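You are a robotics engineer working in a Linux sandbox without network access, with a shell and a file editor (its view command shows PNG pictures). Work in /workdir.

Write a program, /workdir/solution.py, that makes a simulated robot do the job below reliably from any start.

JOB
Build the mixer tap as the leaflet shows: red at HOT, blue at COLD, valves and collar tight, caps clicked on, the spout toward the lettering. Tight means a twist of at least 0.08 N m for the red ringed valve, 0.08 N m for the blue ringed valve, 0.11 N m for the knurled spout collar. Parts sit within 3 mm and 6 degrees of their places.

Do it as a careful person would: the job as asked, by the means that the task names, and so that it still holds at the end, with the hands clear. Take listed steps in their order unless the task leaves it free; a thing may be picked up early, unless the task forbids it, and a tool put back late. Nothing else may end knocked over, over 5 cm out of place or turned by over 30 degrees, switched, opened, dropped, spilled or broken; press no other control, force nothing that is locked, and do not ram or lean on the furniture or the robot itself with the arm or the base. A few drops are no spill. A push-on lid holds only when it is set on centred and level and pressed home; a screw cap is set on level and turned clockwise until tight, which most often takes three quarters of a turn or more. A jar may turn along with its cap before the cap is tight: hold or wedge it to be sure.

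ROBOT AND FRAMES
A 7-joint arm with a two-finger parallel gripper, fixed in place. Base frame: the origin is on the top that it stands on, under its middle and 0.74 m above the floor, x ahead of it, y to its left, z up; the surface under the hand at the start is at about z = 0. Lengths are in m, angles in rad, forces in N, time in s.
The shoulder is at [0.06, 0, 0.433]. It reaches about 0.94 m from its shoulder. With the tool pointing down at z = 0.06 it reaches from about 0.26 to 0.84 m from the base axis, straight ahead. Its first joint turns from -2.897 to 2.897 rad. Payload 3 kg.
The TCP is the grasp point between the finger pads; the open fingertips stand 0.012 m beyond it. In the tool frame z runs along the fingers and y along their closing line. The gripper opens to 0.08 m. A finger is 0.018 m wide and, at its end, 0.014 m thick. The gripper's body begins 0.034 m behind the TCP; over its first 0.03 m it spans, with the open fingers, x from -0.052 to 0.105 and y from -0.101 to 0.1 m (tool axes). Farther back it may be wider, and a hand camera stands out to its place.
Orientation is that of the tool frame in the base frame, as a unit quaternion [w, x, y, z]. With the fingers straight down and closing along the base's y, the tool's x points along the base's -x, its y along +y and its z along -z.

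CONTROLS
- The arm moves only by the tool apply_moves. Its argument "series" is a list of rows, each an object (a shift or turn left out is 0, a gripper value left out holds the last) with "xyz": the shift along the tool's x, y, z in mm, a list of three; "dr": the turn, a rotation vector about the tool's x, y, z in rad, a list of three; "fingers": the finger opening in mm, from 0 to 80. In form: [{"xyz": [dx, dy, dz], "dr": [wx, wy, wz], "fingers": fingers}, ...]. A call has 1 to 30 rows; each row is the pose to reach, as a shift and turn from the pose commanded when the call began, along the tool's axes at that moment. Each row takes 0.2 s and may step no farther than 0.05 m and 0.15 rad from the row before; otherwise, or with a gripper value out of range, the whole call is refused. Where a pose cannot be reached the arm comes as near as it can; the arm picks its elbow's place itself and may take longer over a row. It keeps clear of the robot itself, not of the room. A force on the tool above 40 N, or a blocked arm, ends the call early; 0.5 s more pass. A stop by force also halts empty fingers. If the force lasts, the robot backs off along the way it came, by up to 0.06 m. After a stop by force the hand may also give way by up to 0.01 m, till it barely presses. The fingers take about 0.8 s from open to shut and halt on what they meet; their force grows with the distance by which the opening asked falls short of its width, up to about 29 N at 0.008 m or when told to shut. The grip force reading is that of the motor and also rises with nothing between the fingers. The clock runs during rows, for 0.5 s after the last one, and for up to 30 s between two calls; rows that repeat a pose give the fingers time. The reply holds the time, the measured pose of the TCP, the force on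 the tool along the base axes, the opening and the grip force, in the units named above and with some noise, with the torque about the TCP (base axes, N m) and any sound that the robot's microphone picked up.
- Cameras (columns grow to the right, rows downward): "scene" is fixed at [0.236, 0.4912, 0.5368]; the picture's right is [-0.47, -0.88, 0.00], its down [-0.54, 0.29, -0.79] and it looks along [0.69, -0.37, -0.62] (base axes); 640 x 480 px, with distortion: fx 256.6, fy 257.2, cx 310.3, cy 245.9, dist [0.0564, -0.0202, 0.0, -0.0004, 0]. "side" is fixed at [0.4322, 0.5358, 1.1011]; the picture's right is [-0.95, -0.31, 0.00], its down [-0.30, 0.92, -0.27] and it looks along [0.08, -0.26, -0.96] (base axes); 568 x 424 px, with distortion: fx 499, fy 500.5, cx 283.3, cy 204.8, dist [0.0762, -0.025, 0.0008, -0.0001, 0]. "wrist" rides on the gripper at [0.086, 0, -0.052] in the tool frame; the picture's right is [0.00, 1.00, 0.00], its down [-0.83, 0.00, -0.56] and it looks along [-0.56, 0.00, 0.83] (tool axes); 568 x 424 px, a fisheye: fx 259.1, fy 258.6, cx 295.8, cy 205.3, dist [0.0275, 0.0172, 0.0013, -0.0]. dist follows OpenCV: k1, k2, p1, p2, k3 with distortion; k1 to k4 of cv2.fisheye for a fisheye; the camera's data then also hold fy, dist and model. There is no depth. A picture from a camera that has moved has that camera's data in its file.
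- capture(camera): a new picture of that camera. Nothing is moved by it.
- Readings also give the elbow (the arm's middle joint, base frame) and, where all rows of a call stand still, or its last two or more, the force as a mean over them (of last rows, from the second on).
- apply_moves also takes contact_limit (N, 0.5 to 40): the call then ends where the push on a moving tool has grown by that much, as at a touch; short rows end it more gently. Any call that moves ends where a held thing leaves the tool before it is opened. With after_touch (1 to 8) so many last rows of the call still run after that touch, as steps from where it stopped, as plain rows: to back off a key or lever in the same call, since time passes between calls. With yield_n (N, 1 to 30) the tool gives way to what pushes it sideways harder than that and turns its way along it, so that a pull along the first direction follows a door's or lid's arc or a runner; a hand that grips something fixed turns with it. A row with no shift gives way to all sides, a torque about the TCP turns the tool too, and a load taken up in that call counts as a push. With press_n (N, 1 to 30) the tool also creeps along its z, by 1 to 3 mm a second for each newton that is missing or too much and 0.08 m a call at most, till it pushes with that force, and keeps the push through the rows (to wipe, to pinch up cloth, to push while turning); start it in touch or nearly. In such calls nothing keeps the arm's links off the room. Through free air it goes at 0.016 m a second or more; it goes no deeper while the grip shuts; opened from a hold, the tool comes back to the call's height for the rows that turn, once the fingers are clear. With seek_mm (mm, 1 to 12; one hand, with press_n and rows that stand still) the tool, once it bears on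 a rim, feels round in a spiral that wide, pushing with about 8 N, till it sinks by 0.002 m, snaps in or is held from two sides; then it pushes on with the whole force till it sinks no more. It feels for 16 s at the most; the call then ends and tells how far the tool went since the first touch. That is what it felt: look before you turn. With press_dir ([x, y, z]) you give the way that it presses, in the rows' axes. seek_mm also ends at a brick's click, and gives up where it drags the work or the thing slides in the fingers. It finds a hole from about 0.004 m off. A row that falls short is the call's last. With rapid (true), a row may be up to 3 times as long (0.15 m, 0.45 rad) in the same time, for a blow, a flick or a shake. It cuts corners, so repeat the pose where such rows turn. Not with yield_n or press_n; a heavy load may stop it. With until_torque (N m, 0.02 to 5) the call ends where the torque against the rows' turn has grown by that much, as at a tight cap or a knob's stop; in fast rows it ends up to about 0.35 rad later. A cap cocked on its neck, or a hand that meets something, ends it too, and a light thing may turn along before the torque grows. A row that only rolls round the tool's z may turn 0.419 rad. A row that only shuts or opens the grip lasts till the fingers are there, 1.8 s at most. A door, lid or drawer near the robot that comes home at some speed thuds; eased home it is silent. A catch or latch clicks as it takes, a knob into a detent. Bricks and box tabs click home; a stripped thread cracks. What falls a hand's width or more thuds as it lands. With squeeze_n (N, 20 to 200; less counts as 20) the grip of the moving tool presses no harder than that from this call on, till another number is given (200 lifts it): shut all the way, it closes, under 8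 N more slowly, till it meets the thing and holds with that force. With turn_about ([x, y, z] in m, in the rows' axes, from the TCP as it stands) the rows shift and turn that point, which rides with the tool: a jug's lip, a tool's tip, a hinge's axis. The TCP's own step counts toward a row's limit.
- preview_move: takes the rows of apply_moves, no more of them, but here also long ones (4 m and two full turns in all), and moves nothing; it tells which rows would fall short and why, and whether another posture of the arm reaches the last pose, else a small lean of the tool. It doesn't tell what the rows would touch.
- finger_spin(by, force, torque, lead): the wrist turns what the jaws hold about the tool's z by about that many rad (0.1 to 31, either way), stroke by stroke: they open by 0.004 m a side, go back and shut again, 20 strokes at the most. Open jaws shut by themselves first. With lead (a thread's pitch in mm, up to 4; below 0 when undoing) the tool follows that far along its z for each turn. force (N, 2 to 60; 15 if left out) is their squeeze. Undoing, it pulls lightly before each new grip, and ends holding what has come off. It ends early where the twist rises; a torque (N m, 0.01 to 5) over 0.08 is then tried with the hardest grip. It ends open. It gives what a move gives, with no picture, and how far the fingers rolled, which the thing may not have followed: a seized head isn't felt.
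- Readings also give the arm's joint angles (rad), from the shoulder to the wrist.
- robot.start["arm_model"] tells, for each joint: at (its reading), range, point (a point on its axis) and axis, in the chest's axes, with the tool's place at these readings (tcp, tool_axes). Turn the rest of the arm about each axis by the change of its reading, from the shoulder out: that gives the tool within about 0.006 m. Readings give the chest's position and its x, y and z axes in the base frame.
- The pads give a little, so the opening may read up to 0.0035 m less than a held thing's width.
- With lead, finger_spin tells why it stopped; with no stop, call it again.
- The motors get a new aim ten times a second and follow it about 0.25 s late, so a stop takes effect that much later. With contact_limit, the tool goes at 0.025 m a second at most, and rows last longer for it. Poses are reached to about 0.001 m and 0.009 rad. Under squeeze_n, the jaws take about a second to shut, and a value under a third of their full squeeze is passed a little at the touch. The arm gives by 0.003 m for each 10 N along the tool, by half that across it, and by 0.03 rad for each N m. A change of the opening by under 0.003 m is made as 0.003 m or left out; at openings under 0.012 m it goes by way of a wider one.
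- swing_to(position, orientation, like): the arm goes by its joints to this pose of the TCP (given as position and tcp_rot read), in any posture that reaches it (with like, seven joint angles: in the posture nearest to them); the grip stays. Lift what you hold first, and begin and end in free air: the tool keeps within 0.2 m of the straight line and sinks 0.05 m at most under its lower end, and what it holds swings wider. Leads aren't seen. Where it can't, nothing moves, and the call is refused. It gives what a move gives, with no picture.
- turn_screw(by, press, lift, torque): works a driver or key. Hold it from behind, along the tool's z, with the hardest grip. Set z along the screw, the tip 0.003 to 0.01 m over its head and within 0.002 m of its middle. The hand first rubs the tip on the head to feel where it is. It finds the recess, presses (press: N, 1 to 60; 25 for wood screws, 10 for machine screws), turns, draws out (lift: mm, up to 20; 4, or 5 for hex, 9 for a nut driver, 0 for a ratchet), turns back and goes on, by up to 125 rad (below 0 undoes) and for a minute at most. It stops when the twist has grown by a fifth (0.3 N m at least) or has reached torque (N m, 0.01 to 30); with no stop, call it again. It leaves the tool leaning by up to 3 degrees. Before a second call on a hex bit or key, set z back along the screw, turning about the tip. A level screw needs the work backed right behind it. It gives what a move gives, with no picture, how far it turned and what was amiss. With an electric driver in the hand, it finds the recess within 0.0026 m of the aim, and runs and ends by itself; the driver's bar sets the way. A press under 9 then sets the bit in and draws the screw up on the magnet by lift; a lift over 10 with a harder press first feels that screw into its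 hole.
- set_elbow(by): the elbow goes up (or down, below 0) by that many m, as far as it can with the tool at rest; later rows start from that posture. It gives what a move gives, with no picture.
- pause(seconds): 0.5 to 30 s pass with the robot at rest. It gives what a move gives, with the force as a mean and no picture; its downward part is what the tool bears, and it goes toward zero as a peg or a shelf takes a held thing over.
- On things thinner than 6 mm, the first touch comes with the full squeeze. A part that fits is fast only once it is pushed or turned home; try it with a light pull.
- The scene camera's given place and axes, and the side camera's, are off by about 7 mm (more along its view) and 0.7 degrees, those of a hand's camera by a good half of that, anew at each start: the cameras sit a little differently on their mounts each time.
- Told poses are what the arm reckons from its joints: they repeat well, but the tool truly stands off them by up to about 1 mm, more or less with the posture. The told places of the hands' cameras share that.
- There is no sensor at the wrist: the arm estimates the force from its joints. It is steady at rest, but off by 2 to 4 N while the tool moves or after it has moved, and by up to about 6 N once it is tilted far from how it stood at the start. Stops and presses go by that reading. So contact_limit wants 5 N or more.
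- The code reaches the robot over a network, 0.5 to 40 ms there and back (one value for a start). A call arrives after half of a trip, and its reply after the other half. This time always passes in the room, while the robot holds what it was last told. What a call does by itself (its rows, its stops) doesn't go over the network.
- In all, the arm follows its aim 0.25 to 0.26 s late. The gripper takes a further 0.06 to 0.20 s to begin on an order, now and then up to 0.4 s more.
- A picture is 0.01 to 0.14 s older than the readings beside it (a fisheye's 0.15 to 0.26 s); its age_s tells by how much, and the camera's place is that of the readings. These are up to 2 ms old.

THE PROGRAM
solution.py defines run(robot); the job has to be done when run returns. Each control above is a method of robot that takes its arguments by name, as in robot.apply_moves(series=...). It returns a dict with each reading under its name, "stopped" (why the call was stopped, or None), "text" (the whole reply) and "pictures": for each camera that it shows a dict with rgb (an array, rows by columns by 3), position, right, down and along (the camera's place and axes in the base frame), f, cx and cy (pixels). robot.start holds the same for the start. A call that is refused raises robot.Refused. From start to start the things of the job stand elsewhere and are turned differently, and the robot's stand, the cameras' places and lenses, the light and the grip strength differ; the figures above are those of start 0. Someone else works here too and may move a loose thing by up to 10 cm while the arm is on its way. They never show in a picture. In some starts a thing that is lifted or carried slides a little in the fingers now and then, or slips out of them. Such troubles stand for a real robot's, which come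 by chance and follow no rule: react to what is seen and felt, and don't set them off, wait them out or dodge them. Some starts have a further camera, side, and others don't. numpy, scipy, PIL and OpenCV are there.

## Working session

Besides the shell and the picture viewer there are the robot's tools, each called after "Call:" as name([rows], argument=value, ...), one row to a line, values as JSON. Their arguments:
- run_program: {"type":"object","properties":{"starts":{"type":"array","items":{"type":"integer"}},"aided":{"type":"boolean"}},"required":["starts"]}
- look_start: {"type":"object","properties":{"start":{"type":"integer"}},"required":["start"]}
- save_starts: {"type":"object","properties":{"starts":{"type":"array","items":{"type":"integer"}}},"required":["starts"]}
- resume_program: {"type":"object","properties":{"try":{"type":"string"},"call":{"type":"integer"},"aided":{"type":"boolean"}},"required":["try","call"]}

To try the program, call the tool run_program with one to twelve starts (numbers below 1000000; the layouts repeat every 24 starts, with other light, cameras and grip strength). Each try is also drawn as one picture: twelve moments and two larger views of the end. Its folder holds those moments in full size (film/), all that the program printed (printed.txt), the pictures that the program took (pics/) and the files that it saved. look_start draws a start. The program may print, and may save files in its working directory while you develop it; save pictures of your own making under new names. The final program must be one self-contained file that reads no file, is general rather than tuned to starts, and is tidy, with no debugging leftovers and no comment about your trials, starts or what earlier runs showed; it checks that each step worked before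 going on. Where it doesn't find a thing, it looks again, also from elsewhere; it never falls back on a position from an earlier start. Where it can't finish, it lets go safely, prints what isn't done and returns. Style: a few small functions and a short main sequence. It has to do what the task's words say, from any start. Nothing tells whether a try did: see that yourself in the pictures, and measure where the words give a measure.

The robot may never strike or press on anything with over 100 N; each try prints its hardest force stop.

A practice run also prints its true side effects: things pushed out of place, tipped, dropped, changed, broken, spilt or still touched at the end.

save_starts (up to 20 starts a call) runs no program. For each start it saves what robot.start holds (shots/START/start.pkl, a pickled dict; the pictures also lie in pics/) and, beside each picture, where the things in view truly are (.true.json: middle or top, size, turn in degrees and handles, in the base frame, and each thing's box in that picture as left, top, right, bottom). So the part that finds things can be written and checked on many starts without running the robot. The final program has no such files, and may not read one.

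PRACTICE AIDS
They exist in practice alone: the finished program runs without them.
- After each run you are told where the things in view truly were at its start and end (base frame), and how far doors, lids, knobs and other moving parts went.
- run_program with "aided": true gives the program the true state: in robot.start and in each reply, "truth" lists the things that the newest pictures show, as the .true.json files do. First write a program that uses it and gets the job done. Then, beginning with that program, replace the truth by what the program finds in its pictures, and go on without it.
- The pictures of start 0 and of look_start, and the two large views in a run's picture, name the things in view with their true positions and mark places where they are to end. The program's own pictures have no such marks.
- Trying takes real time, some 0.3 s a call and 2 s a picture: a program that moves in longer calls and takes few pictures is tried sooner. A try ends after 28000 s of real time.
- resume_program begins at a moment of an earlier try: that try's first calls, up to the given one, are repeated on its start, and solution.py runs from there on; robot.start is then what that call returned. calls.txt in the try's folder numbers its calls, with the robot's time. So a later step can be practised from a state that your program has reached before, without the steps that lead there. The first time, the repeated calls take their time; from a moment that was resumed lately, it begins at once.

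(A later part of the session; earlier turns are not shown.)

```bash
cd /workdir/tmp; cat sb.py; echo ------; cat st.py; echo ------; cat r173.py; echo -----; cat r173c.py; echo -----; cat r173d.py; echo ----; cat mc2.py | head -120
```

```text
def sub(f,a,b):
    p=f'/workdir/src/{f}.py'; s=open(p).read(); assert s.count(a)==1,(f,a,s.count(a)); open(p,'w').write(s.replace(a,b))
------
from vt import *
import vt, glob, re
vt.load_src('e_see','e_eyes','f_job'); from vt import *
KIND={k.name:k for k in NAMES.values()}
def pose_of(t):
    p=np.array(t['centre'])*1000; a=np.radians(t['yaw']); k=NAMES.get(t['name'])
    if k is SPOUT: return pose([*p[:2],t['foot_top_z'][0]*1000+1],(a-np.pi/2)*UP)@pose((-56,0,0))
    if t['tilt']>30:
        u=np.radians(t['tilt']); d=np.array([np.sin(a)*np.sin(u),-np.cos(a)*np.sin(u),np.cos(u)]); return pointing(p-k.height/2*d,d,UP)
    return pose([*p[:2],t['foot_top_z'][0]*1000],a*UP)
class Run:
    def __init__(s,name):
        s.dir=sorted(glob.glob(f'/workdir/runs/*{name}'))[-1]; s.start=int(s.dir.split('start')[-1])
        s.log=pickle.load(open(s.dir+'/log.pkl','rb'))
        f=[x for x in sorted(glob.glob(s.dir+'/pics/*wrist.png'),key=lambda x:int(x.split('/')[-1].split('_')[0])) if not x.split('/')[-1].startswith('000')]
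        s.files=f[-len(s.log):] if len(f)>=len(s.log) else f+[None]*(len(s.log)-len(f))
    def pic(s,k):
        st=s.log[k]['state']; return Picture(vis.load(s.files[k]),st['mount'],st['green'],st['width'])
    def fitter(s,k):
        st=s.log[k]['state']
        start=pickle.load(open(s.dir+'/start.pkl','rb')) if glob.glob(s.dir+'/start.pkl') else pickle.load(open(f'/workdir/shots/{s.start%24}/start.pkl','rb'))
        F=Fitter.__new__(Fitter); F.robot=types.SimpleNamespace(start=start); F.arm=a=Arm(F.robot); F.world=w=World()
        F.eyes=E=Eyes.__new__(Eyes); E.arm,E.world,E.mount,E.green=a,w,st['mount'],st['green']
        w.tap,w.leaflet=st['tap'],st['leaflet']; w.things=[Thing(KIND[n],p,f,sc) for n,p,f,sc in st['things']]
        a.tool,a.joints,a.width,a.grasp=st['tool'],st['joints'],st['width'],st['grasp']
        if st['held']: a.held=Thing(KIND[st['held']],a.load); a.held_width=a.width
        return F
    def truth(s,k): return {t['name']:t for t in s.log[k]['truth'] or []}
def desc(r):
    return 'inf' if not r.grasp else f"{r.cost:.1f}(w{r.grasp.width:.0f} o{r.opening:.0f} t{np.degrees(np.arccos(min(1,-r.tool[2,2]))):.0f})"
STEP={str(s):s for g in STAGES for s in g}
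------
from st import *
D='/workdir/runs/058_start173'
fs=sorted(glob.glob(D+'/pics/*wrist.png'),key=lambda x:int(x.split('/')[-1].split('_')[0]))
num=[int(x.split('/')[-1].split('_')[0]) for x in fs]
data=[vis.load(f) for f in fs]
green=table_hue(data[0]['rgb'])
P=lambda k,m=np.eye(4): Picture(data[k],m,green,80)
if __name__=='__main__':
    for k in range(1,5):
        tap=spot_tap(P(k))
        if tap is not None: break
    tap,mount=calibrate([P(j) for j in range(k+1,k+5)],tap); print(k,np.round(tap[:3,3]),np.round(mount[:3,3],1))
    pickle.dump((tap,mount),open('/tmp/cal173.pkl','wb'))
    for k in range(len(fs)):
        p=P(k,mount); c=p.hit(np.array([[296,205.]]),12)[0]
        s=np.array([[374.,9,12]]); vis_=p.shows(s)[0]
        print(k,num[k],np.round(p.eye),np.round(c[:2]),'VIS %.2f'%(norm(s-p.eye)/p.eye[2]) if vis_ else '',end=' | ' if k%2 else '\n')
-----
from r173 import *
tap,mount=pickle.load(open('/tmp/cal173.pkl','rb'))
def world():
    w=World(); w.tap=tap; w.leaflet=spot_leaflet([P(k,mount) for k in range(2,12)],tap); w.upset={SHROUD,RED_VALVE}
    w.things=[Thing(SPOUT,tap@pose(SPOUT_HOLE)),Thing(RED_VALVE,tap@pose((HOT,0,54)),True),Thing(BLUE_VALVE,tap@pose((COLD,0,54)),True),Thing(SHROUD,tap@pose((COLD,0,74)),True)]
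    for k,x,y,a in((HANDLE,275,305,-148),(HANDLE,740,133,-86),(BUSH,409,102,0),(RED_CAP,275,167,0),(BLUE_CAP,775,266,0),(COLLAR,792,31,0)):
        w.things.append(Thing(k,pose((x,y,0),np.radians(a)*UP),score=.6))
    return w
if __name__=='__main__':
  w=world()
  for ks in ([50],[70],[72],[73],list(range(70,77)),list(range(58,65)),[93,94,95,96,97,98,99]):
    pics=[P(k,mount) for k in ks]
    print(ks,[(t.kind.name,t.rank,np.round(t.middle).tolist(),round(t.score,2)) for t in sort_out(pics,w)])
  for ks in (range(65,69),range(77,81)):
    pics=[P(k,mount) for k in ks]
    print(ks,[(t.kind.name,t.rank,np.round(t.middle).tolist(),round(t.score,2)) for t in search_tops(pics,w,SHROUD)])
-----
from r173c import *
import io,contextlib
w=world(); w.things.append(Thing(COLLAR,pose((375,9,0)),score=.55))
E=Eyes.__new__(Eyes); E.world=w
def show(tag):
    print(tag,[(t.rank.item(),np.round(t.middle).tolist(),round(float(t.score),2)) for t in w.loose(SHROUD)])
def upd(ks):
    pics=[P(k,mount) for k in ks]
    with contextlib.redirect_stdout(io.StringIO()): E.update(pics)
    show(ks)
    for t in w.loose(SHROUD): print('      ',[round(float(match([p],SHROUD,t.pose,w.solid(t))[0]),2) for p in pics], 'pen',round(float(distance(w.solid(t),t.points).min()),1))
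w.things+=search_tops([P(k,mount) for k in range(77,81)],w,SHROUD); show('tops')
for ks in ([81],[81,82],[83],[84],list(range(85,92)),[92],list(range(93,100)),[100],[100,101],[102],[102,103],[107],[107,108]): upd(ks)
w.forget(SHROUD)
for tops,ks in (((160,161,162,163),([164],[164,165])),((187,188,189,190),([191],[191,192]))):
    w.things+=search_tops([P(k,mount) for k in tops],w,SHROUD); show('tops')
    for k in ks: upd(k)
    w.forget(SHROUD)
----
"""mc2.py a b [stages]: whole job on made-up layouts with a perfect arm and perfect eyes"""
from st import *
import io,contextlib,traceback
LAY=pickle.load(open('/workdir/tmp/layouts.pkl','rb'))
ALLP={}; RS=[]
for s in range(24):
    tap,leaf,T=LAY[s]
    for i,(n,p) in enumerate(T):
        ALLP.setdefault(i,[]).append((n,inv(tap)@p))
        if 'valve' not in n: RS.append(norm(p[:2,3]))
class FArm(Arm):
    nxt=0
    def follow(s,goals,touch=None):
        s.tool=goals[-1]; j,c=s.postures(goals[-1:]); s.joints=j[0] if np.isfinite(c[0]) else s.solve(goals[-1:],s.joints[None].copy())[0][0]; return False
    def fingers(s,o): s.width=o if o>0 else s.nxt
    def do(s,c,**k):
        s.heard='snap'; return {'stopped':'torque asked','clock':0}
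    def unwind(s,solid): print('unwind')
class FEyes:
    def __init__(s,a,w): s.arm,s.world=a,w
    def look(s): pass
    def look_at(s,p,r,**k):
        try: best_view(s.arm,s.world,p,r,**k)
        except Trouble: print('NOVIEW')
        return []
    def update(s,p): pass
    def refit(s,t): return True
    def in_hand(s,p): return True
    def spout_in_hand(s,h): Eyes.spout_in_hand(s,h)
    def aim(s,p): return np.eye(4)
    def inspect(s,t): Eyes.inspect(s,t)
    def height_of(s,t): return 0
    def find_spout(s): return s.world.loose(SPOUT)[0]
    def search(s,k,a): s.world.things+=[t for t in s.lost if t not in s.world.things and not t.fitted and t.kind is k]
class FF(Fitter):
    def grip(s,t,r): s.arm.nxt=r.grasp.width-1.5; return Fitter.grip(s,t,r)
    def slide(s,t,r,m):
        s.approach(t,r); t.pose=m@t.pose; s.arm.line(lift(40)@m@r.tool); print('DBG slid')
def make(seed):
    rng=np.random.default_rng(seed); s=rng.integers(24)
    F=FF.__new__(FF); F.arm=FArm(types.SimpleNamespace(start=pickle.load(open(f'/workdir/shots/{s}/start.pkl','rb')))); F.world=w=World(); F.eyes=FEyes(F.arm,w); F.seated={}
    w.tap=pose((*rng.uniform(-15,15,2),0))@LAY[s][0]
    w.leaflet=w.tap@pose((rng.uniform(-190,-15),rng.uniform(205,250),0),rng.uniform(-.1,.1)*UP)
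    w.things=[Thing(SPOUT,w.tap@pose(SPOUT_HOLE))]
    for i in (6,8,0,1,2,3,4,7,9,10):
        for _ in range(300):
            n,p=ALLP[i][rng.integers(24)]; k=KIND[n]
            if k in VALVES:
                p=ALLP[rng.choice((6,8))][rng.integers(24)][1].copy()
                if abs(p[2,2])<.1:
                    p[2,3]=10.5; c=apply(p,34*UP[None])[0]*[1,1,0]
                    p=pose(c+[rng.uniform(-25,25),rng.uniform(-6,6),0],(rng.uniform(-.2,.2)+np.pi*rng.integers(2))*UP)@pose(-c)@p
            else: p=pose((*rng.uniform(-25,25,2),0))@p@spin(rng.uniform(0,6.3))
            t=Thing(k,w.tap@p); d=distance(w.solid(),t.points).min()
            if k in VALVES:
                if d>0 or t.upright and p[2,3]>10 and distance(sum((o.solid for o in w.things),[]),t.points).min()>2: break
            elif d>12 and min(RS)<norm(t.pose[:2,3]) and norm(t.pose[:2,3]-[60,0])<836 and distance(STAND,(t.middle*[1,1,0]+85*UP)[None])[0]>5: break
        else: return None
        t.score=.7; w.things.append(t)
    F.eyes.lost=list(w.things)
    return F,s
if __name__=='__main__':
  for seed in range(int(sys.argv[1]),int(sys.argv[2])):
    m=make(seed)
    if not m: continue
    F,s=m; buf=io.StringIO(); t0=time.time(); ok=True
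    with contextlib.redirect_stdout(buf):
        try:
            for g in STAGES[:int(sys.argv[3]) if len(sys.argv)>3 else 9]: F.build(list(g))
        except Exception as e: ok=False; print('FAIL',repr(e)); (not isinstance(e,Trouble)) and print(traceback.format_exc())
    L=buf.getvalue(); worst=max([float(x) for x in re.findall(r'cost ([\d.]+)',L)]+[0])
    print(seed,s,'ok' if ok else 'FAIL '+L.split('DBG ==')[-1].splitlines()[0]+L.split('FAIL')[-1].strip(),round(time.time()-t0),'grips',L.count('DBG grip'),'slides',L.count('DBG slid\n'),'worst',worst,'noview',L.count('NOVIEW'),set(re.findall('Trying again: (.*)',L)) or '',flush=True)
```

```bash
cd /workdir; ls runs | tail -45
```

```text
051_start186
052_start132
053_start132
054_start130
055_start132
056_start142
056_start143
056_start144
056_start145
056_start146
056_start147
056_start148
056_start149
056_start150
056_start151
056_start152
056_start156
057_start153
057_start154
057_start155
057_start157
057_start158
057_start159
057_start160
057_start161
057_start163
057_start164
057_start165
057_start166
058_start167
058_start168
058_start169
058_start170
058_start171
058_start172
058_start173
058_start174
058_start175
058_start176
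058_start177
058_start178
059_start167
059_start171
059_start173
059_start178
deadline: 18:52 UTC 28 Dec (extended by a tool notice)
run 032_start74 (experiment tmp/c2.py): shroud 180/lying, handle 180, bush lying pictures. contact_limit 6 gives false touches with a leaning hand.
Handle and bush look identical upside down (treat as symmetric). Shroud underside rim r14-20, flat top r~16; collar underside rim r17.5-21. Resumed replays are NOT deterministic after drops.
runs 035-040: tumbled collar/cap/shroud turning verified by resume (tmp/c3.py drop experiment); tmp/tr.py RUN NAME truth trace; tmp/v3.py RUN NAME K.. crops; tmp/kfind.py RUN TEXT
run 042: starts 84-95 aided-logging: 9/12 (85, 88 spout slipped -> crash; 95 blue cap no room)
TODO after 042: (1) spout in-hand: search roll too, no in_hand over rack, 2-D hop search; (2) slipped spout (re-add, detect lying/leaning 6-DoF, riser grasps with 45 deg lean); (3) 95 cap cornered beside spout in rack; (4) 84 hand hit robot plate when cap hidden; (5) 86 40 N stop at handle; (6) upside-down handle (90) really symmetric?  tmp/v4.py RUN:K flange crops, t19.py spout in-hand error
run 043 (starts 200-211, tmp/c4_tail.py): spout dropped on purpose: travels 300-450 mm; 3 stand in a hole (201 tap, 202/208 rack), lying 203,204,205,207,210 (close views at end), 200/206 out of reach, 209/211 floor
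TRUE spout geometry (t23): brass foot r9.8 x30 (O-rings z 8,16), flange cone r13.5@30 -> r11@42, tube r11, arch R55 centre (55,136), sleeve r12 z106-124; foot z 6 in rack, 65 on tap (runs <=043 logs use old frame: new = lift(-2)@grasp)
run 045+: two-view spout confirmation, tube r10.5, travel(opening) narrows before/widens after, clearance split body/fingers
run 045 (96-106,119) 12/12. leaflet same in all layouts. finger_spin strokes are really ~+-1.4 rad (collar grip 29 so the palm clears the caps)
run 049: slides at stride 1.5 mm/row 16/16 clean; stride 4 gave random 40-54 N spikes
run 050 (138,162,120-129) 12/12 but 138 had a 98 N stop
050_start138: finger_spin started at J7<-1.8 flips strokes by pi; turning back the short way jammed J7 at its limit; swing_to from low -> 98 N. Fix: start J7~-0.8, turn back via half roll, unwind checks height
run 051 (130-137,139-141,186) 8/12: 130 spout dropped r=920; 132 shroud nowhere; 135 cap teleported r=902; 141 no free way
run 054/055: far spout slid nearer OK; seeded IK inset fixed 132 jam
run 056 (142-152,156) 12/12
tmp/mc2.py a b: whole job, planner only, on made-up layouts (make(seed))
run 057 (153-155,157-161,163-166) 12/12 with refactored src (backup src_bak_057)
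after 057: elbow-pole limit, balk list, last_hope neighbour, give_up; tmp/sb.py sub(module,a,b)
```

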